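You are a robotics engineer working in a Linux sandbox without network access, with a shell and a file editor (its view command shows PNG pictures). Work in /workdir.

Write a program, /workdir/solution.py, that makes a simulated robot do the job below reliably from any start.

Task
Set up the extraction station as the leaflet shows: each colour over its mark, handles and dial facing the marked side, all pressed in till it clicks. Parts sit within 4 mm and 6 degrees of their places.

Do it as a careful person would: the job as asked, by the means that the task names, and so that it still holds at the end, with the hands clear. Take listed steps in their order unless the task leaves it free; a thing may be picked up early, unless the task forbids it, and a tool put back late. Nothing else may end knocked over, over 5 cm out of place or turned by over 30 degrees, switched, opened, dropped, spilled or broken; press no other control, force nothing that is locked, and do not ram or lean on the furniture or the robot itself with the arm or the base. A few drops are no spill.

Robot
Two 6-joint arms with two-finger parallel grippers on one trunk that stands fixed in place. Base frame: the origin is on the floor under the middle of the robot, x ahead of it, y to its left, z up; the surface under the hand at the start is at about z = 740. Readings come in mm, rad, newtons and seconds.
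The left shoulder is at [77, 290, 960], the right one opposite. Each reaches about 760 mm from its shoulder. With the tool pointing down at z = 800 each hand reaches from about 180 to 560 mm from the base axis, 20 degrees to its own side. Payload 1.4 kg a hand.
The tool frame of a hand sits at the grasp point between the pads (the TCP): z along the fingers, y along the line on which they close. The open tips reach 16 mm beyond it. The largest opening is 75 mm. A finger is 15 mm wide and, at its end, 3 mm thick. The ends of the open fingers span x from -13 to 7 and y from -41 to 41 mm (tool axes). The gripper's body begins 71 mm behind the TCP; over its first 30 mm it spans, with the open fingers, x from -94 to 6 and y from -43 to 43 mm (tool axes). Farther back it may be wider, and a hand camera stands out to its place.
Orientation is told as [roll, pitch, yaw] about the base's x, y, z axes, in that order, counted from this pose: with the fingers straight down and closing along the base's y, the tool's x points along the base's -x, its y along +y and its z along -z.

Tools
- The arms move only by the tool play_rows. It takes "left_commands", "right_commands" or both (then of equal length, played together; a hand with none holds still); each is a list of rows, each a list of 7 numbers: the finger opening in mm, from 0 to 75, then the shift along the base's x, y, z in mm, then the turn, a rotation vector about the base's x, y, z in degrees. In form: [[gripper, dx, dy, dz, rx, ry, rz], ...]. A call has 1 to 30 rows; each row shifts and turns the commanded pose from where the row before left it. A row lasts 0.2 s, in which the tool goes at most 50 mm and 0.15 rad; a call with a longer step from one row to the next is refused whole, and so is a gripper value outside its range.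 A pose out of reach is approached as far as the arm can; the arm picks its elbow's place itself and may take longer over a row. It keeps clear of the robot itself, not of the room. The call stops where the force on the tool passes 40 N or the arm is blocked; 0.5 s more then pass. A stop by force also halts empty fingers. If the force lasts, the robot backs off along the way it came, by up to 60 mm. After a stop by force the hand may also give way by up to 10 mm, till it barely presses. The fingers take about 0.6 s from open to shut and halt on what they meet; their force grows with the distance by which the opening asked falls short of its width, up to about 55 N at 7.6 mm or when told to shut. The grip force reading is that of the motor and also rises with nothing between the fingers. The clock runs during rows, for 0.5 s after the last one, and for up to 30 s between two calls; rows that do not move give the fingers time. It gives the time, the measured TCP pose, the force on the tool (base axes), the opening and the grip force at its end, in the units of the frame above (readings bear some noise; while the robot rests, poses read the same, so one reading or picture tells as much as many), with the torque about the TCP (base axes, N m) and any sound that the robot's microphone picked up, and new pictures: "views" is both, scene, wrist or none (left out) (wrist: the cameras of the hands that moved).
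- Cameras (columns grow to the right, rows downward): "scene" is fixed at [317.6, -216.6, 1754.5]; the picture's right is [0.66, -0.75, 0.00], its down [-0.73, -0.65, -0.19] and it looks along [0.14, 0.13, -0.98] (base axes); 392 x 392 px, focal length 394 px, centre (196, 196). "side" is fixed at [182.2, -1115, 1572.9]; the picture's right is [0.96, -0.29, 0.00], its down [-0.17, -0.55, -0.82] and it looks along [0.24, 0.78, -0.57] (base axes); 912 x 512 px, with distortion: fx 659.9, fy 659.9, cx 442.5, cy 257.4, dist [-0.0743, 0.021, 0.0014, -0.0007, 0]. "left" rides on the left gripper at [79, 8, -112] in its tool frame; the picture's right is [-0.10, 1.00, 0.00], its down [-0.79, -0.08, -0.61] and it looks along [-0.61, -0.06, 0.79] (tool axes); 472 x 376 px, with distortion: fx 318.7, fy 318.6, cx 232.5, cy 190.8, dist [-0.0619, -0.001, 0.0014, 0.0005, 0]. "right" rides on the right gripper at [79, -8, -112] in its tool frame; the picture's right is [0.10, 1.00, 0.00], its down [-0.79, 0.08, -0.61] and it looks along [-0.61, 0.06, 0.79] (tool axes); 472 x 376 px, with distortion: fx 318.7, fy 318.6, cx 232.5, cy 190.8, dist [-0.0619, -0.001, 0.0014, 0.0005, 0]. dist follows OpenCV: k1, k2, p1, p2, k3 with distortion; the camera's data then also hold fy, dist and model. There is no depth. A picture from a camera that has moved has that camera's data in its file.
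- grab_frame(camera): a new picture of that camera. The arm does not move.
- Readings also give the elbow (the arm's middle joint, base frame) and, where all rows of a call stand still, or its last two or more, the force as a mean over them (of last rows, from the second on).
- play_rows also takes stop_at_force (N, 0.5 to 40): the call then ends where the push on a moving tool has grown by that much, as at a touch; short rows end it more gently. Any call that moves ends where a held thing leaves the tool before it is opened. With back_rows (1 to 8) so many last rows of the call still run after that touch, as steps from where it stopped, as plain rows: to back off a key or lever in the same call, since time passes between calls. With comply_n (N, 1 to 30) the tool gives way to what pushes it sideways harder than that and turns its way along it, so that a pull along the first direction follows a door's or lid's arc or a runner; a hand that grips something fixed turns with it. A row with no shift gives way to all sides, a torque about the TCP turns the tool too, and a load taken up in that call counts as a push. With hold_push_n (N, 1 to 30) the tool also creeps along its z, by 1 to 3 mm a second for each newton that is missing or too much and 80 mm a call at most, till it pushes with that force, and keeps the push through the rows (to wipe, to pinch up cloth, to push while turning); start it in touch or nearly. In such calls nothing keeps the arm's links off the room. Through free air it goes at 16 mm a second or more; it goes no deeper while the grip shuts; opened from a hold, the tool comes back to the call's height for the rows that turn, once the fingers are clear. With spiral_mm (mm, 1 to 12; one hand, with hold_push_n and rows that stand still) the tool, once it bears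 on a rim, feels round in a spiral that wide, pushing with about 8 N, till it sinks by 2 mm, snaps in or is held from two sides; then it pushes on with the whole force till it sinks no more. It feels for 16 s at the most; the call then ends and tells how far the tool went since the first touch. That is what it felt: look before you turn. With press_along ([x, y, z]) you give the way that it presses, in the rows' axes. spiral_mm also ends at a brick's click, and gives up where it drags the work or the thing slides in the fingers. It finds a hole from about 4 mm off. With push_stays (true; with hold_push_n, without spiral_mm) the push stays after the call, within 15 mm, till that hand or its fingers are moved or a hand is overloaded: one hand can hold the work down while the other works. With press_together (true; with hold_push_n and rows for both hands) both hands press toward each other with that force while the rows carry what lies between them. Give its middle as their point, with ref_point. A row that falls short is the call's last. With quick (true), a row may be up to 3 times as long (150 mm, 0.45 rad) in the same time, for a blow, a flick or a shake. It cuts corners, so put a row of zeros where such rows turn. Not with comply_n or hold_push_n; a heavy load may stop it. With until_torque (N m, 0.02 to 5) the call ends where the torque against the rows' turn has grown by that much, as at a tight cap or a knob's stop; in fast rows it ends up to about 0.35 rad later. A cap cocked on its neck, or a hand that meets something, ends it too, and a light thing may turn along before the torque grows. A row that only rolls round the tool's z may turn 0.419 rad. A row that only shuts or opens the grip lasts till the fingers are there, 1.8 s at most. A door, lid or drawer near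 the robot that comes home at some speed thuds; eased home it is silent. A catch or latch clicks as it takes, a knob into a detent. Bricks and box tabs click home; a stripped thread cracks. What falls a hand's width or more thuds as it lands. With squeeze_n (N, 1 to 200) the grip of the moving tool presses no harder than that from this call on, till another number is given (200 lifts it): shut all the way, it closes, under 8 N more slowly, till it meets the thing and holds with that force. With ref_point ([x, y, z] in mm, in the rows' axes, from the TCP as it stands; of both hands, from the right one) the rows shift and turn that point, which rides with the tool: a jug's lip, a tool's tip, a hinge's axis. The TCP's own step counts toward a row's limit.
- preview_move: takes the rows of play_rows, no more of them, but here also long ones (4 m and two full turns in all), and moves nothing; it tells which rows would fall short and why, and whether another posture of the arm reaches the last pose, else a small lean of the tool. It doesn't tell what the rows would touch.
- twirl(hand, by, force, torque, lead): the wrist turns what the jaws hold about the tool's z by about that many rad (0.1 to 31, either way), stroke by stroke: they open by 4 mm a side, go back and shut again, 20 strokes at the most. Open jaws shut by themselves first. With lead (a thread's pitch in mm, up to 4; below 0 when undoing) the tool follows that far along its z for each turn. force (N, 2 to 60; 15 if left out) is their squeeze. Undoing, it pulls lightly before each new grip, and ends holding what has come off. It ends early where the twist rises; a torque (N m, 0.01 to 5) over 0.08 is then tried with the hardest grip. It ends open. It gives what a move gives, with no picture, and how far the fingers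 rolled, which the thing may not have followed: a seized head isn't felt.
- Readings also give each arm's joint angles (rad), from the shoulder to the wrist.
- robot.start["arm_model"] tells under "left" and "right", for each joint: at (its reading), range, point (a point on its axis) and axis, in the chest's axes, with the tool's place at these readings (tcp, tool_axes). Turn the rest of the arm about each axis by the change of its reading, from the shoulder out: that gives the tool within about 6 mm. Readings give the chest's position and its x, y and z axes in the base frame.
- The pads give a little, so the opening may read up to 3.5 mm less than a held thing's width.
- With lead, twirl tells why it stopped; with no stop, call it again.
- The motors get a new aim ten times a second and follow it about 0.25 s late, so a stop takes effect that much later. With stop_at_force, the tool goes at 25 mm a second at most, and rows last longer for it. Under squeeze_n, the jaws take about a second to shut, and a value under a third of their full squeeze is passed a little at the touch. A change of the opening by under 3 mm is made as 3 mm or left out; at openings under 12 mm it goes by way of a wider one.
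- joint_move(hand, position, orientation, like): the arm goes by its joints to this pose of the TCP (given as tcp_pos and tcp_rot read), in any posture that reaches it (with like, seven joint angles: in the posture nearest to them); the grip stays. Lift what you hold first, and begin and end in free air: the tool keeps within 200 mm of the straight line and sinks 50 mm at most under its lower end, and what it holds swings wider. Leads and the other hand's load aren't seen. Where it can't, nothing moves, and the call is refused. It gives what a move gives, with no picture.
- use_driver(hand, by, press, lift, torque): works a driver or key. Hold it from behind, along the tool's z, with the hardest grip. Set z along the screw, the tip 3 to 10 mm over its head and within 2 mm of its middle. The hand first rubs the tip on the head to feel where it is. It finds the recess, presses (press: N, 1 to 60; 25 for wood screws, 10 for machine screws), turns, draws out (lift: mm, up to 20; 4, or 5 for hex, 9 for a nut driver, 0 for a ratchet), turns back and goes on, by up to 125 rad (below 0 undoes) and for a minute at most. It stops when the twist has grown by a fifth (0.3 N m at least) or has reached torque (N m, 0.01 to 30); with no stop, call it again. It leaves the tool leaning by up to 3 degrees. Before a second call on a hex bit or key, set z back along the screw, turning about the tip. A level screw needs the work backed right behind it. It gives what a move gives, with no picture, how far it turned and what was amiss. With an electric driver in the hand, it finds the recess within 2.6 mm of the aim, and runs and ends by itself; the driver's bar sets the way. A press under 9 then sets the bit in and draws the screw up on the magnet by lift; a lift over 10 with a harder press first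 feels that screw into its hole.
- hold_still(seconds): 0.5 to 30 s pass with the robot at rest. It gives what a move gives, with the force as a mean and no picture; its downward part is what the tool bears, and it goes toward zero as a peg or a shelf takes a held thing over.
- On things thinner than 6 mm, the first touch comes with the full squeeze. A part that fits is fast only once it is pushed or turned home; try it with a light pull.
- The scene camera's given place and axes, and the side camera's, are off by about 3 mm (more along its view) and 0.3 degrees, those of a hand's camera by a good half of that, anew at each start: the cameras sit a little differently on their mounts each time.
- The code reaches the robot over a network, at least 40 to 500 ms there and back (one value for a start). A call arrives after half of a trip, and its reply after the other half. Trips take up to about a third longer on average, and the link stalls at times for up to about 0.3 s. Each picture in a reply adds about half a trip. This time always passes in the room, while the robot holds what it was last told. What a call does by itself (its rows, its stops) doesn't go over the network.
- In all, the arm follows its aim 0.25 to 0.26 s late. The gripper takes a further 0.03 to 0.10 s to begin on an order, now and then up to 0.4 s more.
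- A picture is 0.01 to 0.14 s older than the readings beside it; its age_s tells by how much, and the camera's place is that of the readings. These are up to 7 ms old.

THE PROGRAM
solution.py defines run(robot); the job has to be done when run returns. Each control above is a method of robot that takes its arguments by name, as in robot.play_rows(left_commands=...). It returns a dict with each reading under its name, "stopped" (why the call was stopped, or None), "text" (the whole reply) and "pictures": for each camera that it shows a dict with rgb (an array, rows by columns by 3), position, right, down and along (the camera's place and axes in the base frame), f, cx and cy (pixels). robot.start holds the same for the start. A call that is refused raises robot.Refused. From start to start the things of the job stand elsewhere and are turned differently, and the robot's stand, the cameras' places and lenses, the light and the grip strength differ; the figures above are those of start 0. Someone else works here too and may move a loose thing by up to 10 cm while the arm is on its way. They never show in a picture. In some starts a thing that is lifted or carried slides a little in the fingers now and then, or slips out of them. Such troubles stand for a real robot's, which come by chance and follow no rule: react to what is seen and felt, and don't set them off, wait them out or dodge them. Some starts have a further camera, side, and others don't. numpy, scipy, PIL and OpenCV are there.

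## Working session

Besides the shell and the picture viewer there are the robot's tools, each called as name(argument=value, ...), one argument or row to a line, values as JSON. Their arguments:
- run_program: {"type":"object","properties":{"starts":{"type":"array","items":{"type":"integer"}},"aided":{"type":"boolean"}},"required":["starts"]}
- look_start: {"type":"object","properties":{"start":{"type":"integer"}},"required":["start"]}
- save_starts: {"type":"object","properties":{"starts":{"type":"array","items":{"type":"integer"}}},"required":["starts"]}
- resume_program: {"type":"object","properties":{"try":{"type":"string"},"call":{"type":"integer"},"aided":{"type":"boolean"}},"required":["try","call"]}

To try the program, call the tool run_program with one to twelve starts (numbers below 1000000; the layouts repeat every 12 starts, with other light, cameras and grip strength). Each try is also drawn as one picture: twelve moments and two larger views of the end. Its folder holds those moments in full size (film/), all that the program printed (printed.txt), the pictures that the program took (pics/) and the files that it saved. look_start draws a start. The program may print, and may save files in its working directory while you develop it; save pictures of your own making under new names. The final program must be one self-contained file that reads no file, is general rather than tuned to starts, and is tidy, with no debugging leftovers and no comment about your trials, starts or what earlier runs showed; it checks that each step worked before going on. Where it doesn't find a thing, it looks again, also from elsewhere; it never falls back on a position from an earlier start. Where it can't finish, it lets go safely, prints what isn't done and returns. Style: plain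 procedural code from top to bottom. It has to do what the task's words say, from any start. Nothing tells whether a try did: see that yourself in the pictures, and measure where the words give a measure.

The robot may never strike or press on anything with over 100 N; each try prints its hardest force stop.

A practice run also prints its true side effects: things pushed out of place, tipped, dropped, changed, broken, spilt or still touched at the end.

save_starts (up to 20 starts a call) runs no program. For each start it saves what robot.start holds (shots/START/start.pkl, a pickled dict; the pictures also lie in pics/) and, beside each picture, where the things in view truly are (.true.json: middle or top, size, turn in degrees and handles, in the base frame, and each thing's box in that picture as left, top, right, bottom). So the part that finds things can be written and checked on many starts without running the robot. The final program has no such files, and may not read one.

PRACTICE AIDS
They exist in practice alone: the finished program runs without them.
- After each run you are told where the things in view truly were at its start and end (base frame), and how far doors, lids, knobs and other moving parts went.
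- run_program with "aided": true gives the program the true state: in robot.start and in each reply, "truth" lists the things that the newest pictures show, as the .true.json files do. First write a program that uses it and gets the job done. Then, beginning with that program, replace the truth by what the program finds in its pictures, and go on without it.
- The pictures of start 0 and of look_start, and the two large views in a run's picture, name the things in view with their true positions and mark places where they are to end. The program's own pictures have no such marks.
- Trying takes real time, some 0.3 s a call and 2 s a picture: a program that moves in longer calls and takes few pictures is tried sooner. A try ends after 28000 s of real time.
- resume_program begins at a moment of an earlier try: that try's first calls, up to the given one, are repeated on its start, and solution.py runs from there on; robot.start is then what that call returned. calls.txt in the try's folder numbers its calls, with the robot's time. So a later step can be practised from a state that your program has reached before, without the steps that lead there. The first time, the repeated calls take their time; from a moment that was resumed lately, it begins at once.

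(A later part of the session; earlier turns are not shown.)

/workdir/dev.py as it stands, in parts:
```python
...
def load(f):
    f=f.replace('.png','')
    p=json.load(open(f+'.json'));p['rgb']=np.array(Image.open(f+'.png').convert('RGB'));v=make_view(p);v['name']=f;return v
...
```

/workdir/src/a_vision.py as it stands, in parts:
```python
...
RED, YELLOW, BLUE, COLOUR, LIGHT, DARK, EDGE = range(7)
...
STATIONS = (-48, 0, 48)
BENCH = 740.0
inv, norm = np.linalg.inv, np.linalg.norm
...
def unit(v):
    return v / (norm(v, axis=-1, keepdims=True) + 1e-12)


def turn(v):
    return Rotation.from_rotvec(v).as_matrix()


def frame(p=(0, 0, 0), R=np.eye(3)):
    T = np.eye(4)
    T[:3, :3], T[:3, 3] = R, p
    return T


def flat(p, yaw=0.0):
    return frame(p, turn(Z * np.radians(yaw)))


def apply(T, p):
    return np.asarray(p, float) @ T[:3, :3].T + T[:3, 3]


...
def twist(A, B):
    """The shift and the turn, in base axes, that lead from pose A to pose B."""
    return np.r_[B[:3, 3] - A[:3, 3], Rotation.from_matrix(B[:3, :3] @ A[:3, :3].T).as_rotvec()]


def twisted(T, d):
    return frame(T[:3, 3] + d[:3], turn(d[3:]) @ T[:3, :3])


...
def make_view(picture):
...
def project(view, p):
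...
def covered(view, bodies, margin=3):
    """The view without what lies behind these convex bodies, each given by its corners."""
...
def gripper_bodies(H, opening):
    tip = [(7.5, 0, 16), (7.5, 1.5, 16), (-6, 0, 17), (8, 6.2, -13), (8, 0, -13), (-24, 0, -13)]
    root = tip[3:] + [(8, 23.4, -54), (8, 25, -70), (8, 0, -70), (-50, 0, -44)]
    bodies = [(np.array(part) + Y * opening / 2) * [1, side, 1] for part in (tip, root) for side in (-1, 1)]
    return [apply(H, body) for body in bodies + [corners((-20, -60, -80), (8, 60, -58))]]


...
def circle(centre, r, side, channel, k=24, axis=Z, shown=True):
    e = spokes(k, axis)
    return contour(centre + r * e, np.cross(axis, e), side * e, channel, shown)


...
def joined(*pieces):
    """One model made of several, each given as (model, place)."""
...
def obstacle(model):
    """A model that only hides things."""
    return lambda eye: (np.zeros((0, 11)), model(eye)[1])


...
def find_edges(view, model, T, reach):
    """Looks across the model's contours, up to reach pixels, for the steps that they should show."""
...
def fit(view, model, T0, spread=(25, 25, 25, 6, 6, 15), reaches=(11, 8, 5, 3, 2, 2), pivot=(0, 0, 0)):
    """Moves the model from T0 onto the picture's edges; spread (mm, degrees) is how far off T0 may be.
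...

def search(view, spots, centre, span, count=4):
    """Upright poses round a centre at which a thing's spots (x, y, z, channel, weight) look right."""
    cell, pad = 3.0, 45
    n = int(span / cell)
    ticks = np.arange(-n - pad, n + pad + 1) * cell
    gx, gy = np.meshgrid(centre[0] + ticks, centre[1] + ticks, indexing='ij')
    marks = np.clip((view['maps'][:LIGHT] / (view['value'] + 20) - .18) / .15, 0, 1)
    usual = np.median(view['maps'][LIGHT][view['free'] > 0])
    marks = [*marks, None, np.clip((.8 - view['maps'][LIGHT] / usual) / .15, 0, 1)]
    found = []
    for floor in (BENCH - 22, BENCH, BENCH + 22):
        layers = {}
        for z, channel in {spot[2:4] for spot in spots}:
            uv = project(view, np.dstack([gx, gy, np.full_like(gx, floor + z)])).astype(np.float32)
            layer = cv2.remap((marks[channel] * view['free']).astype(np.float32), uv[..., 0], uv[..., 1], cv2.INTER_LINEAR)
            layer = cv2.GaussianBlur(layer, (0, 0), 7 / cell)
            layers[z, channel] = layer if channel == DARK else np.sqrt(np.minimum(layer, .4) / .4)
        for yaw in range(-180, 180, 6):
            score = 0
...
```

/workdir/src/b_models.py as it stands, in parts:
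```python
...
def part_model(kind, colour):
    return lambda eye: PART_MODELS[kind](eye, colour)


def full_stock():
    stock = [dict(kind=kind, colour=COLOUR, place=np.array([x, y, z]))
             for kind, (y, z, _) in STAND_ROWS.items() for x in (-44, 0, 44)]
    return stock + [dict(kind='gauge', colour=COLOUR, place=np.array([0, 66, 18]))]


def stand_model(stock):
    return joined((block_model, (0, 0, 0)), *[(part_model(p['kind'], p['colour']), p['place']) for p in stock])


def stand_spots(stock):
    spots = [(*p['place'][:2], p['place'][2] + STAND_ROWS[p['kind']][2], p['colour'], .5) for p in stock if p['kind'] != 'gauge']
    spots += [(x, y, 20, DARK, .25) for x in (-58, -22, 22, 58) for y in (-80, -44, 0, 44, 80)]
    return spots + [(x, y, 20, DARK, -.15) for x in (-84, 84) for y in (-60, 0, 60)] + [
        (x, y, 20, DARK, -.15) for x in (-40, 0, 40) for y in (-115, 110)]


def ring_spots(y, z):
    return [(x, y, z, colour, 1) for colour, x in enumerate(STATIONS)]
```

```bash
cd /workdir && cat > src/c_arm.py <<'E'


# ---------------------------------------------------------------- the arms
# The joints are springs with friction: each trails its aim by LAG, on the side it came from.
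# Every path is therefore aimed that much ahead, and a push is made by aiming past the stop.

JOINTS = [0, 1, 3, 4, 5, 6]
LAG = np.array([6, 13, 12, 9, 7, 10]) * 1e-3  # rad
STIFFNESS = np.array([100, 110, 110, 60, 15, 10]) * 1e3  # N mm per rad
DOWN = np.diag([-1., 1, -1])
SIDE = dict(left=1, right=-1)
S = {}  # the robot, its last reply, and under each hand's name that arm's state


class Trouble(Exception):
    """A step can't be finished."""


def tool(p, pitch, yaw):
    """A hand at p whose fingers lean by pitch toward the heading yaw."""
    return frame(p, Rotation.from_euler('yz', [-pitch, yaw], degrees=True).as_matrix() @ DOWN)


def raised(T, height):
    return frame(Z * height) @ T


def pose(hand):
    reply = S['reply']
    return frame(reply[hand + '_tcp_pos'], Rotation.from_euler('xyz', reply[hand + '_tcp_rot']).as_matrix() @ DOWN)


def angles(hand):
    return np.array(S['reply'][hand + '_joint angles'])[JOINTS]


def width(hand):
    return S['reply'][hand + '_width']


def chain(hand, q):
    """The tool's pose and Jacobian at these joint angles."""
    model, T, axes, points = S[hand]['model'], S['chest'], [], []
    for j, angle in zip(JOINTS, q):
        axis, point = unit(np.array(model['axis'][j])), np.array(model['point'][j])
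        axes.append(T[:3, :3] @ axis)
        points.append(apply(T, point))
        R = turn(axis * (angle - model['at'][j]))
        T = T @ frame(point - R @ point, R)
    T = T @ frame(model['tcp'], Rotation.from_matrix(np.array(model['tool_axes']).T).as_matrix())
    return T, np.hstack([np.cross(axes, T[:3, 3] - np.array(points)), axes]).T


def solve(hand, T, q=None):
    """Joint angles and Jacobian for a pose, and whether the arm gets there with room to spare."""
    low, high = np.array(S[hand]['model']['range'])[JOINTS].T
    q, scale = angles(hand) if q is None else q, np.array([1, 1, 1, 200, 200, 200])
    for _ in range(40):
        at, J = chain(hand, q)
        e, A = twist(at, T) * scale, J * scale[:, None]
        if norm(e) < .02:
            break
        step = np.linalg.solve(A.T @ A + 30 * np.eye(6), A.T @ e)
        q = np.clip(q + step * min(1, .3 / np.abs(step).max()), low, high)
    return q, J, norm(e) < 1 and np.all(q > low + [.05, .05, .5, .05, .05, .05]) and np.all(q < high - .05)


def call(name, **arguments):
    S['reply'] = getattr(S['robot'], name)(**arguments)
    dbg_call(name, arguments)  #DBG
    return S['reply']


def jump(hand, T):
    """Goes through free air by the joints, which also makes the arm's aim known."""
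    rot = Rotation.from_matrix(T[:3, :3] @ DOWN).as_euler('xyz')
    call('joint_move', hand=hand, position=T[:3, 3].tolist(), orientation=rot.tolist())
    S[hand].update(aim=T, lag=np.zeros(6))


def path(hand, legs):
    """The rows that lead through the legs: (pose, mm per row) or (pose, mm per row, push in N)."""
    arm, rows = S[hand], []
    start = pose(hand)
    q = solve(hand, start)[0]
    for goal, pace, *load in legs:
        d, push = twist(start, goal), np.r_[load[0], 0, 0, 0] if load else np.zeros(6)
        n = int(max(norm(d[:3]) / pace, norm(d[3:]) / min(.12, pace / 150))) + 1
        for k in range(1, n + 1):
            T, before = twisted(start, d * k / n), q
            q, J, _ = solve(hand, T, q)
            arm['lag'] = np.where(np.abs(q - before) > .002 / n, np.sign(q - before) * LAG, arm['lag'])
            aim = twisted(T, J @ (arm['lag'] + arm['sag'] + J.T @ push / STIFFNESS))
            step = twist(arm['aim'], aim)
            m = int(max(norm(step[:3]) / (10 if load else 48), norm(step[3:]) / .145)) + 1
            rows += [[float(arm['opening']), *(step[:3] / m).tolist(), *np.degrees(step[3:] / m).tolist()]] * m
            arm['aim'] = aim
        start = goal
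    return rows


def play(hand, rows, **options):
    """Plays the rows; tells whether all of them were played out."""
    for k in range(0, len(rows), 30):
        reply = call('play_rows', **{hand + '_commands': rows[k:k + 30]}, **options)
        if reply['stopped'] or 'out of reach' in reply['text']:
            S[hand]['aim'] = pose(hand)
            return False
    return True


def move(hand, *legs, opening=None):
    if opening is not None:
        S[hand]['opening'] = opening
    return play(hand, path(hand, legs))


def grip(hand, opening):
    S[hand]['opening'] = opening
    play(hand, [[float(opening)] + [0.0] * 6] * 2)
    return width(hand)


def run_up(hand, T, way, length=22):
    """Where to start from so that every joint comes to T moving as it would to go on along way."""
    q, J, _ = solve(hand, T)
    rate = np.linalg.solve(J, np.r_[way, 0, 0, 0])
    sign = np.where(np.abs(rate) > 1e-4, np.sign(rate), 1)
    return twisted(T, -J @ (sign * np.maximum(np.abs(rate) * length, .016)))


def settle(hand, T, way=-Z, within=1.0, tries=3):
    """Comes to rest at T, always from the same side, and learns how far off the aim that ends."""
    for _ in range(tries):
        move(hand, (run_up(hand, T, way), 25), (T, 7))
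        e = twist(pose(hand), T)
        S[hand]['sag'] = np.clip(S[hand]['sag'] + np.linalg.solve(solve(hand, T)[1], e), -.03, .03)
        dbg('settle', hand, e[:3], np.degrees(e[3:]), 'sag', S[hand]['sag'] * 1e3)  #DBG
        if norm(e[:3]) < within:
            break


def snap(hand):
    """A new picture from that hand's camera, without the parts that its fingers hide."""
    picture = S['robot'].grab_frame(camera=hand)['pictures'][hand]
    view = covered(make_view(picture), gripper_bodies(pose(hand), width(hand)), 5)
    dbg_view(hand, view, picture)  #DBG
    return view


def wake(robot):
    start = robot.start
    S.update(robot=robot, reply=start, chest=frame(start['chest position'], np.array(start['chest axes']).T))
    for hand in SIDE:
        S[hand] = dict(model=start['arm_model'][hand], aim=pose(hand), lag=np.zeros(6), sag=np.zeros(6), opening=75)
E
cat > src/d_debug.py <<'E'


import pickle, re, os
np.set_printoptions(precision=1, suppress=True, linewidth=220)
LOG = []
def dbg(*a):
    print('[%d %.0fs]' % (len(LOG), S['reply']['time_s']), *[('%.2f' % x if isinstance(x, (float, np.floating)) else x) for x in a], flush=True)
def dbg_call(name, arguments):
    r = S['reply']
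    LOG.append(dict(name=name, args=arguments, reply={k: v for k, v in r.items() if k != 'pictures'},
                    state={h: {k: v for k, v in S[h].items() if k in ('aim', 'lag', 'sag')} for h in SIDE}))
    extra = [l for l in r['text'].split('\n') if l.strip() and not re.match(r'(left_|right_|time_s|chest )', l)]
    if r['stopped'] or extra: dbg('   !', r['stopped'], extra)
VIEWS = []
def dbg_view(hand, view, picture):
    view['id'] = len(VIEWS)
    ok, jpg = cv2.imencode('.png', picture['rgb'])
    VIEWS.append(dict(hand=hand, picture=dict(picture, rgb=jpg), H=pose(hand), width=width(hand), call=len(LOG), truth=S['reply'].get('truth')))
def dbg_save():
    pickle.dump((LOG, VIEWS), open('log.pkl', 'wb'))
def truth(name):
    return [(t['centre'], t['yaw'], t['tilt']) for t in S['reply'].get('truth', []) if name in t['name']]
E
cat > build.py <<'E'
import sys,re
# build.py main_file [final]
final=len(sys.argv)>2 and sys.argv[2]=='final'
fs=['src/a_vision.py','src/b_models.py','src/c_arm.py']+([] if final else ['src/d_debug.py'])+['src/'+f for f in sys.argv[1].split(',')]
t=''.join(open(f).read() for f in fs)
if final: t=''.join(l for l in t.splitlines(True) if not l.rstrip().endswith('#DBG'))
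else: t+='''

_run = run
def run(robot):
    try: _run(robot)
    finally: dbg_save()
'''
open('solution.py','w').write(t);compile(t,'solution.py','exec');print(len(t.splitlines()),'lines')
E
cat > src/x_test1.py <<'E'

def run(robot):
    wake(robot)
    print(robot.start['text'])
    jump('left', tool((300, 250, 960), 15, -10))
    jump('right', tool((330, -200, 960), 15, 0))
    h = 'right'
    for p, pitch, yaw in [((480, -250, 900), 20, 0), ((481, -251, 900), 20, 0), ((483, -248, 900), 20, 0), ((400, -150, 880), 20, 20), ((330, -100, 900), 5, -45), ((330, -100, 900), 0, 45)]:
        T = tool(p, pitch, yaw)
        move(h, (raised(T, 30), 35))
        dbg('coarse', twist(pose(h), raised(T, 30))[:3])
        settle(h, T, within=.4, tries=3)
    T = tool((400, -60, 800), 20, 0)
    move(h, (raised(T, 100), 35), opening=0)
    settle(h, T)
    for z in (770, 760, 750, 740):
        move(h, (tool((400, -60, z), 20, 0), 5))
        dbg(z, pose(h)[:3, 3], S['reply']['right_ft_force'])
        if pose(h)[2, 3] > z + 5: break
    T = pose(h)
    for f in (0, 5, 10, 15, 20, 25, 30, 20, 10, 0):
        move(h, (T, 5, -f * Z))
        e = twist(T, pose(h))
        dbg('push', f, e[:3], np.degrees(e[3:]), S['reply']['right_ft_force'], S['reply']['right_wrist_torque'], (solve(h, S[h]['aim'])[0] - angles(h)) * 1e3)
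    move(h, (raised(T, 20), 5))
    move(h, (raised(T, 2), 5))
    for f in (10, 25):
        play(h, [[0.] * 7] * 15, hold_push_n=f, press_along=[0, 0, -1])
        e = twist(T, pose(h))
        dbg('hold', f, e[:3], np.degrees(e[3:]), S['reply']['right_ft_force'], S['reply']['right_wrist_torque'])
    play(h, [[0., 0, 0, 10, 0, 0, 0]] * 6)
    dbg(twist(T, pose(h)))
    r = robot.grab_frame(camera='right'); print(r.keys(), r['text'])
E
python3 build.py x_test1.py
```

```text
617 lines
```

run_program(
  starts=[0],
  aided=true,
)

```text
start 0: the program ran to its end; ended at 76 s after 48 calls; force stops 0; side effects: none; picture: runs/006_start0/film.png
truly, at the start (base frame, mm): vacuum tank middle [514.0, -146.0, 786.0], turned -114.0 degrees; collecting rack middle [426.0, -401.0, 780.0], turned -84.0 degrees; tank top middle [576.0, -376.0, 758.0], turned -93.0 degrees; red fraction tube middle [546.0, 90.0, 789.0], turned -96.0 degrees; yellow fraction tube middle [541.0, 46.0, 789.0], turned -96.0 degrees; blue fraction tube middle [551.0, 133.0, 789.0], turned -96.0 degrees; vacuum gauge middle [589.0, 85.0, 788.0], turned -96.0 degrees; red stopcock middle [449.0, 56.0, 775.0], turned -96.0 degrees; red sorbent cartridge middle [497.0, 51.0, 777.0], turned -96.0 degrees; yellow stopcock middle [459.0, 144.0, 775.0], turned -96.0 degrees; yellow sorbent cartridge middle [502.0, 95.0, 777.0], turned -96.0 degrees; blue stopcock middle [454.0, 100.0, 775.0], turned -96.0 degrees; blue sorbent cartridge middle [507.0, 138.0, 777.0], turned -96.0 degrees; knurled ring nut middle [440.0, 219.0, 765.0], turned -90.0 degrees; stator middle [430.0, 297.0, 751.0], turned -90.0 degrees; cartridge stand middle [524.0, 92.0, 753.0], turned -96.0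 degrees
truly, at the end (base frame, mm): vacuum tank middle [514.0, -146.0, 786.0], turned -114.0 degrees; collecting rack middle [426.0, -401.0, 780.0], turned -84.0 degrees; tank top middle [576.0, -376.0, 758.0], turned -93.0 degrees; red fraction tube middle [546.0, 90.0, 789.0], turned -96.0 degrees; yellow fraction tube middle [541.0, 46.0, 789.0], turned -96.0 degrees; blue fraction tube middle [551.0, 133.0, 789.0], turned -96.0 degrees; vacuum gauge middle [589.0, 85.0, 788.0], turned -96.0 degrees; red stopcock middle [449.0, 56.0, 775.0], turned -96.0 degrees; red sorbent cartridge middle [497.0, 51.0, 777.0], turned -96.0 degrees; yellow stopcock middle [459.0, 144.0, 775.0], turned -96.0 degrees; yellow sorbent cartridge middle [502.0, 95.0, 777.0], turned -96.0 degrees; blue stopcock middle [454.0, 100.0, 775.0], turned -96.0 degrees; blue sorbent cartridge middle [507.0, 138.0, 777.0], turned -96.0 degrees; cartridge stand middle [524.0, 92.0, 753.0], turned -96.0 degrees; knurled ring nut middle [440.0, 219.0, 765.0], turned -90.0 degrees; stator middle [430.0, 297.0, 751.0], turned -90.0 degrees
8] [-0.01, 0.05, 0.01] [  3.7  29.   23.2 -10.7  -8.5   9.8]
[35 56s]    ! None ["right joints allow a turn about the tool's z of: [1.396, -2.793]"]
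[35 56s] push 10 [-0.6  0.  -0.4] [-0.2 -0.   0.2] [-0.7, -1.3, 10.9] [-0.07, -0.01, 0.02] [  3.8  47.9  30.9  -8.4 -12.6   9.6]
[36 57s]    ! None ["right joints allow a turn about the tool's z of: [1.396, -2.793]"]
[36 57s] push 15 [ 0.2 -2.1 -1.3] [-0.2  0.1 -0.2] [-1.3, -0.8, 14.5] [-0.14, 0.13, 0.0] [ -2.8  69.2  35.5  -4.4 -14.3   8.6]
[37 58s]    ! None ["right joints allow a turn about the tool's z of: [1.396, -2.793]"]
[37 58s] push 20 [-0.9  0.1 -0.9] [-0.1  0.1  0.2] [-1.9, -3.6, 11.1] [0.0, 0.01, 0.02] [  3.8  59.   26.4  -3.1 -17.6   9.4]
[38 59s]    ! None ["right joints allow a turn about the tool's z of: [1.396, -2.793]"]
[38 59s] push 25 [-1.1  0.1 -1.3] [-0.2  0.3  0.2] [-0.3, -2.0, 15.6] [-0.07, 0.12, -0.01] [  3.8  78.7  33.5  -4.  -18.8   9.1]
[39 60s]    ! None ["right joints allow a turn about the tool's z of: [1.396, -2.793]"]
[39 60s] push 30 [-1.9  0.1 -2.5] [-0.4  0.3  0.2] [-0.7, 0.5, 23.4] [-0.14, 0.17, -0.01] [  1.  105.2  58.   -2.3 -24.    8.5]
[40 61s]    ! None ["right joints allow a turn about the tool's z of: [1.396, -2.793]"]
[40 61s] push 20 [ 0.  -1.9 -1.4] [-0.3  0.1 -0.1] [-0.6, -1.1, 14.3] [-0.06, 0.0, 0.03] [ -4.9  61.8  46.1  -4.7 -18.3   8.4]
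[41 62s]    ! None ["right joints allow a turn about the tool's z of: [1.396, -2.793]"]
[41 62s] push 10 [-0.5  0.1  0.1] [-0.1 -0.4  0.1] [0.6, -1.0, 8.2] [-0.06, 0.04, 0.04] [  2.7  25.3  24.5   0.7 -14.4   8.7]
[42 64s]    ! None ["right joints allow a turn about the tool's z of: [1.396, -2.793]"]
[42 64s] push 0 [2.1 0.2 2. ] [ 0.1 -0.4 -0.3] [-4.6, -3.0, 1.1] [0.0, -0.05, 0.07] [-4.3 13.3 -8.6  4.9 -8.2  6.8]
[43 65s]    ! None ["right joints allow a turn about the tool's z of: [1.396, -2.793]"]
[44 66s]    ! None ["right joints allow a turn about the tool's z of: [1.396, -2.793]"]
[45 70s]    ! None ["right joints allow a turn about the tool's z of: [1.396, -2.793]"]
[45 70s] hold 10 [-1.4  0.4 -0.5] [ 0.1 -0.2  0.1] [-3.6, -3.3, 12.6] [-0.04, 0.11, 0.0]
[46 74s]    ! None ["right joints allow a turn about the tool's z of: [1.396, -2.793]"]
[46 74s] hold 25 [-1.7  0.6 -2.2] [-0.2 -0.   0.3] [-8.5, -6.3, 25.6] [-0.03, 0.15, -0.1]
[47 75s]    ! None ["right joints allow a turn about the tool's z of: [1.396, -2.793]"]
[47 75s] [-5.9 -3.3  5.1 -0.   0.   0. ]
dict_keys(['stopped', 'text', 'taken', 'truth', 'pictures']) taken
```

```bash
cd /workdir && grep -v "joints allow a turn" runs/006_start0/printed.txt; python3 - <<'E'
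import pickle
L,V=pickle.load(open('/workdir/runs/006_start0/log.pkl','rb'))
print(L[-2]['reply']['text'][:1500]); print(L[0]['reply']['text'][:1500])
E
```

```text
time_s: 0.0
left_tcp_pos: [302.1, 138.1, 990.0]
left_tcp_rot: [-0.007, 0.001, -0.005]
left_ft_force: [-0.5, -0.1, 0.2]
left_wrist_torque: [0.02, 0.0, 0.03]
left_width: 75.1
left_grip_force: 0.0
left_joint angles: [0.511, 0.216, 0.0, 1.545, 1.379, 1.564, 0.508]
left_elbow: [127.0, 262.1, 1218.1]
right_tcp_pos: [304.2, -136.2, 1018.6]
right_tcp_rot: [0.009, -0.002, 0.004]
right_ft_force: [-0.4, 0.2, -0.5]
right_wrist_torque: [0.02, 0.01, 0.03]
right_width: 75.1
right_grip_force: 0.0
right_joint angles: [0.515, 0.236, 0.0, 1.408, 1.494, 1.564, 0.511]
right_elbow: [131.1, -259.9, 1216.9]
chest position: [0.2, 0.1, 960.1]
chest axes: [[1.0, 0.0, 0.0], [0.0, 1.0, 0.0], [0.0, 0.0, 1.0]]
[3 4s] coarse [ 0.2  0.3 -1. ]
[4 6s] settle right [ 1.5 -1.1  1.1] [ 0.1 -0.3 -0.1] sag [-3.5 -1.3 -1.5 -3.4 -1.5 -0.7]
[5 7s] settle right [-0.6  0.3  0.1] [-0.1 -0.   0.2] sag [-2.  -3.4  1.2 -4.  -0.7 -4. ]
[6 9s] settle right [-0.1  0.9  1.3] [-0.3  0.1  0. ] sag [ 2.1 -3.2 -4.7  3.2  4.9 -1.9]
[7 10s] coarse [ 0.  -1.7 -0.6]
[8 11s] settle right [ 0.1 -0.7 -0.8] [0.  0.1 0. ] sag [ 0.4 -1.6 -3.9  1.7  4.2 -3.6]
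[9 13s] settle right [ 0.3  0.2 -0.4] [ 0.2 -0.1 -0.1] sag [-0.3 -2.1 -1.1 -2.9  1.9 -2.4]
[10 15s] settle right [-1.2 -0.4  0.5] [-0.   0.1 -0.1] sag [-0.9 -5.5  1.6 -0.2  2.2 -1. ]
[11 16s] coarse [ 0.1 -0.1  2.9]
[12 17s] settle right [1.  1.1 0.1] [ 0.3 -0.   0.2] sag [-0.6 -2.  -4.1  1.2 -3.4 -2.7]
[13 19s] settle right [-0.9 -1.4 -0.5] [-0.3  0.1 -0.1] sag [-1.4 -3.3 -0.5  1.5  2.1 -3.3]
[14 20s] settle right [0.7 0.1 0.2] [ 0.2 -0.2  0.1] sag [-2.5 -3.8 -0.  -1.9 -0.9 -4.4]
[15 22s] coarse [-0.8  0.1  0.3]
[16 23s] settle right [-0.2  0.5  1.3] [-0.1  0.  -0.2] sag [-0.3 -4.7 -4.6  4.6  2.1  1.3]
[17 25s] settle right [ 0.7 -0.4  0. ] [ 0.2 -0.1  0. ] sag [-3.  -5.5 -2.9  0.5 -0.6 -1.3]
[18 27s] settle right [-0.6 -0.4  0.1] [-0.1 -0.   0.2] sag [-2.6 -8.2  0.2  0.1  0.2 -4.8]
[19 29s] coarse [-0.5 -1.1 -2.4]
[20 31s] settle right [-0.6 -0.3 -0.1] [-0.2  0.1  0. ] sag [-1.3 -7.3 -0.7  3.8  2.3 -3.8]
[21 32s] settle right [-0.2 -0.1  0.3] [-0.  -0.  -0.1] sag [-1.2 -8.7 -0.2  4.8  2.6 -1.3]
[22 36s] coarse [ 0.6 -0.5 -2.1]
[23 38s] settle right [ 1.   0.  -0.6] [0.1 0.1 0.1] sag [-3.4 -5.  -3.1  4.3  0.7 -5.9]
[24 39s] settle right [-0.4 -0.5  0.7] [ 0.1 -0.1  0. ] sag [-3.9 -9.8  0.8  3.3  0.4 -6.7]
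[25 41s] settle right [-0.2  0.7 -0.7] [-0.2 -0.2 -0.2] sag [-0.3 -8.7  2.   0.3  5.4  0.4]
[27 45s] settle right [ 1.1  1.  -0.7] [0.1 0.1 0.2] sag [-1.2 -2.5 -5.5  1.4  1.8 -2.3]
[28 47s] settle right [-0.1 -0.9 -0.5] [0.2 0.1 0.2] sag [-4.4 -3.9 -0.8 -3.  -3.2 -7.4]
[29 49s] settle right [-0.8  0.2 -0.4] [-0.3 -0.1 -0.2] sag [-0.5 -3.5  0.4 -2.3  3.7 -1.5]
[30 51s] 770 [398.9 -59.6 769.6] [0.2, -0.9, 1.5]
[31 52s] 760 [400.4 -62.2 759.8] [1.6, 1.5, 0.6]
[32 53s] 750 [398.6 -59.8 759. ] [-0.8, -1.7, 7.6]
[33 54s] push 0 [ 0.2 -0.2  0.7] [-0.2 -0.1  0.1] [1.7, 0.1, 3.2] [-0.01, 0.1, 0.05] [  3.7  11.6  15.2 -14.2  -6.3   9.8]
[34 55s] push 5 [-0.2  0.4  0. ] [-0.1 -0.   0.1] [1.4, 1.0, 6.8] [-0.01, 0.05, 0.01] [  3.7  29.   23.2 -10.7  -8.5   9.8]
[35 56s] push 10 [-0.6  0.  -0.4] [-0.2 -0.   0.2] [-0.7, -1.3, 10.9] [-0.07, -0.01, 0.02] [  3.8  47.9  30.9  -8.4 -12.6   9.6]
[36 57s] push 15 [ 0.2 -2.1 -1.3] [-0.2  0.1 -0.2] [-1.3, -0.8, 14.5] [-0.14, 0.13, 0.0] [ -2.8  69.2  35.5  -4.4 -14.3   8.6]
[37 58s] push 20 [-0.9  0.1 -0.9] [-0.1  0.1  0.2] [-1.9, -3.6, 11.1] [0.0, 0.01, 0.02] [  3.8  59.   26.4  -3.1 -17.6   9.4]
[38 59s] push 25 [-1.1  0.1 -1.3] [-0.2  0.3  0.2] [-0.3, -2.0, 15.6] [-0.07, 0.12, -0.01] [  3.8  78.7  33.5  -4.  -18.8   9.1]
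[39 60s] push 30 [-1.9  0.1 -2.5] [-0.4  0.3  0.2] [-0.7, 0.5, 23.4] [-0.14, 0.17, -0.01] [  1.  105.2  58.   -2.3 -24.    8.5]
[40 61s] push 20 [ 0.  -1.9 -1.4] [-0.3  0.1 -0.1] [-0.6, -1.1, 14.3] [-0.06, 0.0, 0.03] [ -4.9  61.8  46.1  -4.7 -18.3   8.4]
[41 62s] push 10 [-0.5  0.1  0.1] [-0.1 -0.4  0.1] [0.6, -1.0, 8.2] [-0.06, 0.04, 0.04] [  2.7  25.3  24.5   0.7 -14.4   8.7]
[42 64s] push 0 [2.1 0.2 2. ] [ 0.1 -0.4 -0.3] [-4.6, -3.0, 1.1] [0.0, -0.05, 0.07] [-4.3 13.3 -8.6  4.9 -8.2  6.8]
[45 70s] hold 10 [-1.4  0.4 -0.5] [ 0.1 -0.2  0.1] [-3.6, -3.3, 12.6] [-0.04, 0.11, 0.0]
[46 74s] hold 25 [-1.7  0.6 -2.2] [-0.2 -0.   0.3] [-8.5, -6.3, 25.6] [-0.03, 0.15, -0.1]
[47 75s] [-5.9 -3.3  5.1 -0.   0.   0. ]
dict_keys(['stopped', 'text', 'taken', 'truth', 'pictures']) taken
time_s: 73.6
left_tcp_pos: [299.6, 249.7, 959.2]
left_tcp_rot: [-0.005, -0.253, -0.167]
left_ft_force: [1.9, -0.4, 0.1]
left_mean force: [1.05, -0.54, 0.17]
left_wrist_torque: [-0.01, 0.04, 0.07]
left_width: 75.1
left_grip_force: 0.0
left_joint angles: [0.204, -0.169, 0.0, 2.049, 1.009, 1.576, 0.035]
left_elbow: [36.0, 305.1, 1220.0]
right_tcp_pos: [396.9, -59.2, 756.8]
right_tcp_rot: [-0.004, -0.347, 0.009]
right_ft_force: [-8.5, -6.3, 25.6]
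right_mean force: [-8.11, -5.98, 24.05]
right_wrist_torque: [-0.03, 0.15, -0.1]
right_width: 0.0
right_grip_force: 40.1
right_joint angles: [0.644, 0.696, 0.0, 1.819, 0.344, 1.778, 0.606]
right_elbow: [210.9, -186.0, 1163.0]
right joints allow a turn about the tool's z of: [1.396, -2.793]
chest position: [-0.2, 0.1, 960.1]
chest axes: [[1.0, 0.0, 0.0005], [0.0, 1.0, 0.0], [-0.0005, 0.0, 1.0]]
time_s: 1.1
left_tcp_pos: [301.8, 247.8, 960.4]
left_tcp_rot: [-0.005, -0.255, -0.169]
left_ft_force: [3.8, -1.2, 1.5]
left_wrist_torque: [-0.02, 0.08, 0.04]
left_width: 75.1
left_grip_force: 0.1
left_joint angles: [0.209, -0.161, 0.0, 2.039, 1.009, 1.574, 0.037]
left_elbow: [38.0, 304.9, 1220.9]
right_tcp_pos: [304.1, -136.0, 1018.6]
right_tcp_rot: [0.009, -0.002, 0.004]
right_ft_force: [0.0, -0.9, -1.8]
right_wrist_torque: [-0.01, 0.01, 0.03]
right_width: 75.1
right_grip_force: 0.1
right_joint angles: [0.515, 0.236, 0.0, 1.407, 1.492, 1.564, 0.511]
right_elbow: [131.1, -259.9, 1216.9]
chest position: [0.2, 0.1, 960.1]
chest axes: [[1.0, 0.0, 0.0], [0.0, 1.0, 0.0], [0.0, 0.0, 1.0]]
```

```bash
cd /workdir && cat > lib.py <<'E'
import sys,time,json,pickle,glob
for _f in ['a_vision','b_models','c_arm']: exec(compile(open(f'/workdir/src/{_f}.py').read(),_f,'exec'))
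from PIL import Image
np.set_printoptions(precision=1,suppress=True,linewidth=220)
class _R: start=pickle.load(open('/workdir/shots/0/start.pkl','rb'))
wake(_R)
def runlog(n):
    d=sorted(glob.glob(f'/workdir/runs/{int(n):03d}_*'))[0]
    return pickle.load(open(d+'/log.pkl','rb'))
def getview(V):
    p=dict(V['picture']);p['rgb']=cv2.imdecode(p['rgb'],1)
    return covered(make_view(p),gripper_bodies(V['H'],V['width']),5)
def draw(v,items,s=3,crop=True,margin=15,mask=False):
    im=v['rgb'].copy()
    if mask: im[v['free']==0,2]|=64
    im=cv2.resize(im,None,fx=s,fy=s,interpolation=cv2.INTER_CUBIC);al=[]
    for model,T in items:
        p,uv,n,w=find_edges(v,model,T,2)
        m=project(v,apply(T,p));al.append(m)
        for a,b,nn,ww in zip(m,uv,n,w):
            ok=ww>0.3 and abs((a-b)@nn)<1
            cv2.circle(im,tuple(np.round(((a+.5)*s-.5)*16).astype(int)),20,(0,255,0) if ok else (255,0,255),-1,cv2.LINE_AA,4)
    al=np.vstack(al) if al else []
    if crop and len(al):
        lo=np.maximum(al.min(0)-margin,0).astype(int)*s;hi=(al.max(0)+margin).astype(int)*s
        im=im[lo[1]:hi[1],lo[0]:hi[0]]
    return np.ascontiguousarray(im[::-1,::-1])
def sheet(ims,out='v/a.png',W=1900):
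    Sh=np.zeros((8000,W,3),np.uint8);x=y=h=0
    for im in ims:
        im=im[:,:W]
        if x+im.shape[1]>W:x=0;y+=h;h=0
        Sh[y:y+im.shape[0],x:x+im.shape[1]]=im;x+=im.shape[1]+4;h=max(h,im.shape[0]+4)
    Image.fromarray(Sh[:y+h]).save(out)
E
cat > an3.py <<'E'
from lib import *
L,V=runlog(6)
np.set_printoptions(precision=2)
A=[];B=[]
for l in L[2:44]:
    S['reply']=r=l['reply'];h='right'
    q=solve(h,pose(h))[0];qa,J,_=solve(h,l['state'][h]['aim']);J=chain(h,q)[1]
    A.append(-np.linalg.inv(J).T*(qa-q)*1e3);B.append(np.r_[r[h+'_ft_force'],np.array(r[h+'_wrist_torque'])*1e3])
A=np.array(A);B=np.array(B)
for nm,sl,w in [('F',slice(0,3),1),('M',slice(3,6),1e-2)]:
    a=A[:,sl].reshape(-1,6)*w;b=B[:,sl].ravel()*w
    k=np.linalg.lstsq(a,b,rcond=None)[0];print(nm,k,np.std(a@k-b),np.std(b))
print([(round(l['reply']['time_s']),(np.array(l['reply']['left_joint angles'])[JOINTS]*1000).round().astype(int).tolist()) for l in L[::3]])
S['reply']=L[0]['reply'];print(solve('left',L[1]['state']['left']['aim'])[0]*1000)
E
python3 an3.py
```

```text
F [ 47.63  65.91  55.14  -0.02 -21.57  10.45] 1.5706990091003907 3.881113785717584
M [ 3.19 -1.19  1.18  1.36  1.46  5.13] 0.3256841215544634 0.5204394958431376
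[(1, [209, -161, 2039, 1009, 1574, 37]), (6, [206, -166, 2044, 1009, 1574, 37]), (10, [206, -166, 2044, 1009, 1574, 37]), (15, [206, -166, 2046, 1009, 1574, 37]), (19, [206, -166, 2046, 1009, 1574, 37]), (23, [206, -168, 2046, 1009, 1576, 37]), (29, [206, -168, 2047, 1009, 1576, 37]), (36, [206, -168, 2047, 1009, 1576, 37]), (41, [206, -168, 2047, 1009, 1576, 37]), (47, [204, -168, 2049, 1009, 1576, 37]), (52, [204, -169, 2049, 1009, 1576, 37]), (55, [204, -169, 2049, 1009, 1576, 37]), (58, [204, -169, 2049, 1009, 1576, 37]), (61, [204, -169, 2049, 1009, 1574, 35]), (65, [204, -169, 2049, 1009, 1576, 35]), (74, [204, -169, 2049, 1009, 1576, 35])]
[ 206.09 -176.75 2052.99 1003.58 1578.93   30.54]
```

```bash
cd /workdir
python3 - <<'E'
import re
p='/workdir/src/c_arm.py';t=open(p).read()
t=t.replace("STIFFNESS = np.array([100, 110, 110, 60, 15, 10])","STIFFNESS = np.array([80, 80, 80, 40, 12, 10])")
t=t.replace('''def pose(hand):
    reply = S['reply']
    return frame(reply[hand + '_tcp_pos'], Rotation.from_euler('xyz', reply[hand + '_tcp_rot']).as_matrix() @ DOWN)
''','''def reading(hand):
    reply = S['reply']
    return frame(reply[hand + '_tcp_pos'], Rotation.from_euler('xyz', reply[hand + '_tcp_rot']).as_matrix() @ DOWN)


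def pose(hand):
    """The hand's reading, with the lean taken out that its camera has shown it to have."""
    return twisted(reading(hand), np.r_[0, 0, 0, S[hand]['skew']])


def as_read(hand, T):
    return twisted(T, np.r_[0, 0, 0, -S[hand]['skew']])
''')
t=t.replace("e, A = twist(at, T) * scale, J * scale[:, None]","e, A = twist(at, as_read(hand, T)) * scale, J * scale[:, None]")
t=t.replace('''    rot = Rotation.from_matrix(T[:3, :3] @ DOWN).as_euler('xyz')
''','''    T = as_read(hand, T)
    rot = Rotation.from_matrix(T[:3, :3] @ DOWN).as_euler('xyz')
''')
a=t.index("def path(");b=t.index("def play(")
t=t[:a]+'''def aim_at(hand, T, J, push=(0, 0, 0), longest=48):
    """The rows that take the aim to where it holds the hand at T, pushing with that many newtons."""
    arm = S[hand]
    aim = twisted(as_read(hand, T), J @ (arm['lag'] + arm['sag'] + J[:3].T @ push / STIFFNESS))
    step, arm['aim'] = twist(arm['aim'], aim), aim
    n = int(max(norm(step[:3]) / longest, norm(step[3:]) / .145)) + 1
    return [[float(arm['opening']), *(step[:3] / n).tolist(), *np.degrees(step[3:] / n).tolist()]] * n


def path(hand, legs):
    """The rows that lead straight through the legs, each a pose and a pace in mm per row."""
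    arm, rows, start = S[hand], [], pose(hand)
    q = solve(hand, start)[0]
    for goal, pace in legs:
        d = twist(start, goal)
        n = int(max(norm(d[:3]) / pace, norm(d[3:]) / min(.12, pace / 150))) + 1
        for k in range(1, n + 1):
            T, before = twisted(start, d * k / n), q
            q, J, _ = solve(hand, T, q)
            arm['lag'] = np.where(np.abs(q - before) > .003 / n, np.sign(q - before) * LAG, arm['lag'])
            rows += aim_at(hand, T, J)
        start = goal
    return rows


def pushing(hand, T, force, pace=8):
    """The rows that change the push of a hand resting at T to this force."""
    return aim_at(hand, T, solve(hand, T)[1], force, pace)


'''+t[b:]
t=t.replace("S[hand]['aim'] = pose(hand)","S[hand]['aim'] = reading(hand)")
t=t.replace("S[hand]['sag'] + np.linalg.solve(","S[hand]['sag'] + .5 * np.linalg.solve(")
t=t.replace("within=1.0, tries=3","within=1.5, tries=3")
a=t.index("def snap(")
t=t[:a]+'''def snap(hand):
    """A new picture from that hand's camera, without what its fingers hide; H is the hand's pose in it."""
    picture = S['robot'].grab_frame(camera=hand)['pictures'][hand]
    view = make_view(picture)
    H = twisted(view['T'] @ inv(S[hand]['mount']), np.r_[0, 0, 0, S[hand]['skew']])
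    view = covered(dict(view, T=H @ S[hand]['mount'], H=H), gripper_bodies(H, width(hand)), 5)
    dbg_view(hand, view, picture)  #DBG
    return view


def levelled(hand, H, T):
    """T stands upright in truth, so its lean as seen from H is the hand's: takes it out of both."""
    R = turn(np.cross(T[:3, 2], Z))
    S[hand]['skew'] = Rotation.from_matrix(R @ turn(S[hand]['skew'])).as_rotvec()
    return frame(H[:3, 3] - R @ H[:3, 3], R) @ T


def wake(robot):
    start = robot.start
    start = dbg_start(robot)  #DBG
    S.update(robot=robot, reply=start, chest=frame(start['chest position'], np.array(start['chest axes']).T))
    for hand in SIDE:
        S[hand] = dict(model=start['arm_model'][hand], mount=inv(reading(hand)) @ make_view(start['pictures'][hand])['T'],
                       aim=reading(hand), lag=np.zeros(6), sag=np.zeros(6), skew=np.zeros(3), opening=75)
'''
open(p,'w').write(t)
p='/workdir/src/d_debug.py';t=open(p).read()
t=t.replace("(left_|right_|time_s|chest )","(left_|right_|time_s|chest |\\w+ joints allow)")
t=t.replace("H=pose(hand), width","H=view['H'], T=view['T'], width")
t=t.replace("('aim', 'lag', 'sag')","('aim', 'lag', 'sag', 'skew')")
t+='''def dbg_start(robot):
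    return robot.start
def dbg_mark(tag):
    pickle.dump({k: v for k, v in S.items() if k not in ('robot',)}, open('state_%s.pkl' % tag, 'wb'))
    dbg('=====', tag, 'calls so far', len(LOG) + len(VIEWS))
def dbg_fit(view, name, T, share, met):
    VIEWS[view['id']].setdefault('fits', []).append((name, T, share, met, [dict(p) for p in S['stock']], list(S['done'])))
    dbg('  see #%d' % view['id'], name, T[:3, 3], 'rpy', Rotation.from_matrix(T[:3, :3]).as_euler('xyz', degrees=True), share, int(met))
'''
open(p,'w').write(t)
p='/workdir/lib.py';t=open(p).read()
t=t.replace("for _f in ['a_vision','b_models','c_arm']","dbg_start=lambda r:r.start\nfor _f in ['a_vision','b_models','c_arm','e_steps']")
t=t.replace("return covered(make_view(p),","return covered(dict(make_view(p),T=V['T'],H=V['H']),")
open(p,'w').write(t)
E
cat > src/e_steps.py <<'E'


# ---------------------------------------------------------------- finding things

RACK_SEAT = np.array([0, 0, 6.0])
TOP_SEAT = np.array([0, 0, 80.0])
SEATS = dict(tube=('rack', 2.0), stopcock=('top', 29.0), cartridge=('top', 55.7))  # on what, and the foot's z there
LOOKOUTS = dict(right=[((330, -250, 960), 12, 0), ((450, -330, 940), 15, 0), ((420, -150, 940), 15, 0),
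                       ((300, -330, 960), -12, 0), ((300, -130, 960), -12, 0)],
                left=[((340, 120, 960), 8, -10), ((430, 130, 950), 15, -10), ((280, 40, 980), 5, -55),
                      ((320, 200, 960), -10, 0), ((400, 20, 970), 15, -45)])


def model_of(name):
    """The thing's model and spots as far as it has been built up or emptied."""
    if name == 'stand':
        return stand_model(S['stock']), stand_spots(S['stock'])
    if name == 'tank':
        covers = [(obstacle(model), seat) for step, model, seat in
                  (('rack', rack_model, RACK_SEAT), ('top', top_model, TOP_SEAT)) if step in S['done']]
        return joined((tank_model, 0 * Z), *covers), ring_spots(-42, 16) + [(113, 0, 48, YELLOW, 1), (-98, 0, 32, YELLOW, .5)]
    parts = [(part_model(kind, colour), (STATIONS[colour], 0, z)) for kind, (host, z) in SEATS.items()
             for colour in range(3) if host == name and (kind, colour) in S['done']]
    model, z = (rack_model, 42) if name == 'rack' else (top_model, 37)
    return joined((model, 0 * Z), *parts), ring_spots(0, z)


def spot(view, name, guess=None, wide=True):
    """The thing's pose in this picture, or None."""
    model, spots = model_of(name)

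    def candidates():
        if guess is not None:
            yield guess
            yield from search(view, spots, guess[:3, 3], 50, guess[2, 3], 4)
        if wide:
            yield from search(view, spots, (480, -100), 400, BENCH if guess is None else guess[2, 3], 10)

    for T0 in candidates():
        T, share, met = fit(view, model, T0)
        if .4 < share < .8:
            T, share, met = fit(view, model, T)
        if share > .6 and met > 70 and T[2, 2] > .975:
            dbg_fit(view, name, T, share, met)  #DBG
            return T
    dbg('  no', name, 'in #%d' % view['id'])  #DBG
    return None


def look(hand, name):
    """Looks from where the hand is and enters the thing in the map; tells whether it was seen."""
    view = snap(hand)
    T = spot(view, name, S['map'].get(name))
    if T is not None:
        S['map'][name] = levelled(hand, view['H'], T)
    return T is not None


def locate(hand, name):
    """Finds the thing from where the hand is, else from one lookout after the other."""
    if look(hand, name):
        return S['map'][name]
    for p, pitch, yaw in LOOKOUTS[hand]:
        travel(hand, tool(p, pitch, yaw))
        if look(hand, name):
            return S['map'][name]
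    raise Trouble('the %s is nowhere to be seen' % name)


def travel(hand, T, height=0.0, pace=35):
    """Goes to T, up first and down last, no lower on the way than the higher end or this height."""
    here = pose(hand)
    top = max(height, min(here[2, 3], T[2, 3]))
    legs = [(raised(end, top - end[2, 3]), pace) for end in (here, T) if end[2, 3] < top - 3]
    return move(hand, *legs, (T, pace))


def grasp_pose(hand, name, point, yaw, pitches, lift):
    """How to hold the hand, in the thing's frame, to take it at point: the first pitch that reaches."""
    for pitch in pitches:
        G = tool(point, pitch, yaw)
        if all(solve(hand, raised(S['map'][name] @ G, up))[2] for up in (0, lift)):
            return G
    raise Trouble('the %s is out of reach' % name)


def approach(hand, name, point, yaw, pitches, opening, clear, height):
    """Brings the open fingers round a point of a thing, looking anew till it is where it was thought."""
    for _ in range(5):
        G = grasp_pose(hand, name, point, yaw, pitches, clear)
        S[hand]['opening'] = opening
        travel(hand, raised(S['map'][name] @ G, clear), height)
        off = twist(pose(hand), raised(locate(hand, name) @ G, clear))
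        dbg('approach', name, 'pitch', np.degrees(np.arccos(-G[2, 2])), 'off', off[:3], np.degrees(off[3:]))  #DBG
        if norm(off[:3]) < 6 and norm(off[3:]) < .07:
            goal = S['map'][name] @ G
            move(hand, (run_up(hand, raised(goal, clear - 12), -Z, 12), 25), (raised(goal, clear - 12), 8), (goal, 8))
            dbg('  at grasp', twist(pose(hand), goal)[:3])  #DBG
            return G
        height = min(height, pose(hand)[2, 3]) if norm(off[:3]) < 25 else height
    raise Trouble('the hand does not get over the %s' % name)
E
python3 - <<'E'
p='/workdir/src/a_vision.py';t=open(p).read()
t=t.replace("def search(view, spots, centre, span, count=4):","def search(view, spots, centre, span, level, count):").replace("for floor in (BENCH - 22, BENCH, BENCH + 22):","for floor in (level - 22, level, level + 22):")
open(p,'w').write(t)
E
cat > src/x_main.py <<'E'

WORK = flat((325, -100, BENCH), -135)
def run(robot):
    wake(robot)
    S.update(map={}, stock=full_stock(), done=[])
    jump('left', tool(*LOOKOUTS['left'][0]))
    jump('right', tool(*LOOKOUTS['right'][0]))
    locate('left', 'stand')
    for name in ('rack', 'tank', 'top'):
        locate('right', name)
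    h = 'right'
    travel('left', tool((270, 150, 930), 5, -70))
    G = approach(h, 'tank', (81, 0, 80), 90, range(10, 55, 5), 36, 45, 900)
    dbg('width', grip(h, 0), truth('tank')[:1])
    H = pose(h)
    move(h, (raised(H, 15), 6))
    dbg(truth('vacuum tank'), S['reply']['right_ft_force'], twist(pose(h), raised(H, 15)))
    G = inv(S['map']['tank']) @ H
    move(h, (raised(H, 60), 15))
    dbg(truth('vacuum tank'), S['reply']['right_ft_force'], twist(pose(h), raised(H, 60)))
    snap(h)
    move(h, (raised(WORK @ G, 60), 20))
    dbg(truth('vacuum tank'), S['reply']['right_ft_force'], twist(pose(h), raised(WORK @ G, 60)))
    snap('left')
    move(h, (raised(WORK @ G, 20), 10), (raised(WORK @ G, -3), 5))
    dbg(truth('vacuum tank'), S['reply']['right_ft_force'], twist(pose(h), WORK @ G))
    grip(h, 30)
    move(h, (raised(pose(h), 60), 12))
    dbg(truth('vacuum tank'))
    S['map']['tank'] = WORK
    locate('left', 'tank')
    G = approach(h, 'rack', (0, 0, 70), 90, (10, 20, 30), 75, 45, 900)
    dbg('width', grip(h, 0), truth('rack'))
    H = pose(h)
    move(h, (raised(H, 20), 8), (raised(H, 110), 20))
    dbg(truth('rack'), S['reply']['right_ft_force'], twist(pose(h), raised(H, 110)))
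    v = snap(h)
    held = inv(v['H']) @ spot(v, 'rack', v['H'] @ inv(G))
    dbg('held', twist(held, inv(G)))
    goal = S['map']['tank'] @ frame(RACK_SEAT + 98 * Z) @ inv(held)
    move(h, (raised(goal, 25), 25))
    dbg_mark('rack_over')
    for k in range(4):
        settle(h, goal)
        v = snap('left')
        Tt = spot(v, 'tank', S['map']['tank'])
        Tr = spot(v, 'rack', Tt @ frame(RACK_SEAT + 98 * Z))
        rel = inv(Tt) @ Tr
        dbg('rel', rel[:3, 3], Rotation.from_matrix(rel[:3, :3]).as_euler('xyz', degrees=True), truth('rack'), truth('vacuum tank'))
        tank = levelled(h, pose(h), pose(h) @ held @ inv(rel))
        goal = tank @ frame(RACK_SEAT + 92 * Z) @ inv(held)
    seat = tank @ frame(RACK_SEAT) @ inv(held)
    move(h, (run_up(h, goal, -Z), 25), (goal, 7), (raised(goal, -20), 6))
    dbg('in', twist(pose(h), raised(goal, -20)), truth('rack'), S['reply']['right_ft_force'])
    move(h, (seat, 7))
    dbg('seat', twist(pose(h), seat), truth('rack'), S['reply']['right_ft_force'])
    H = pose(h)
    for f in (5, 10, 15, 20, 25):
        play(h, pushing(h, H, -f * Z))
        dbg('push', f, twist(H, pose(h)), truth('rack'), S['reply']['right_ft_force'])
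    play(h, pushing(h, pose(h), 0 * Z))
    grip(h, 75)
    move(h, (raised(pose(h), 80), 12))
    snap('left'); snap(h)
    dbg(truth('rack'), truth('vacuum tank'))
    dbg_mark('rack_done')
E
python3 build.py e_steps.py,x_main.py
```

```text
789 lines
```

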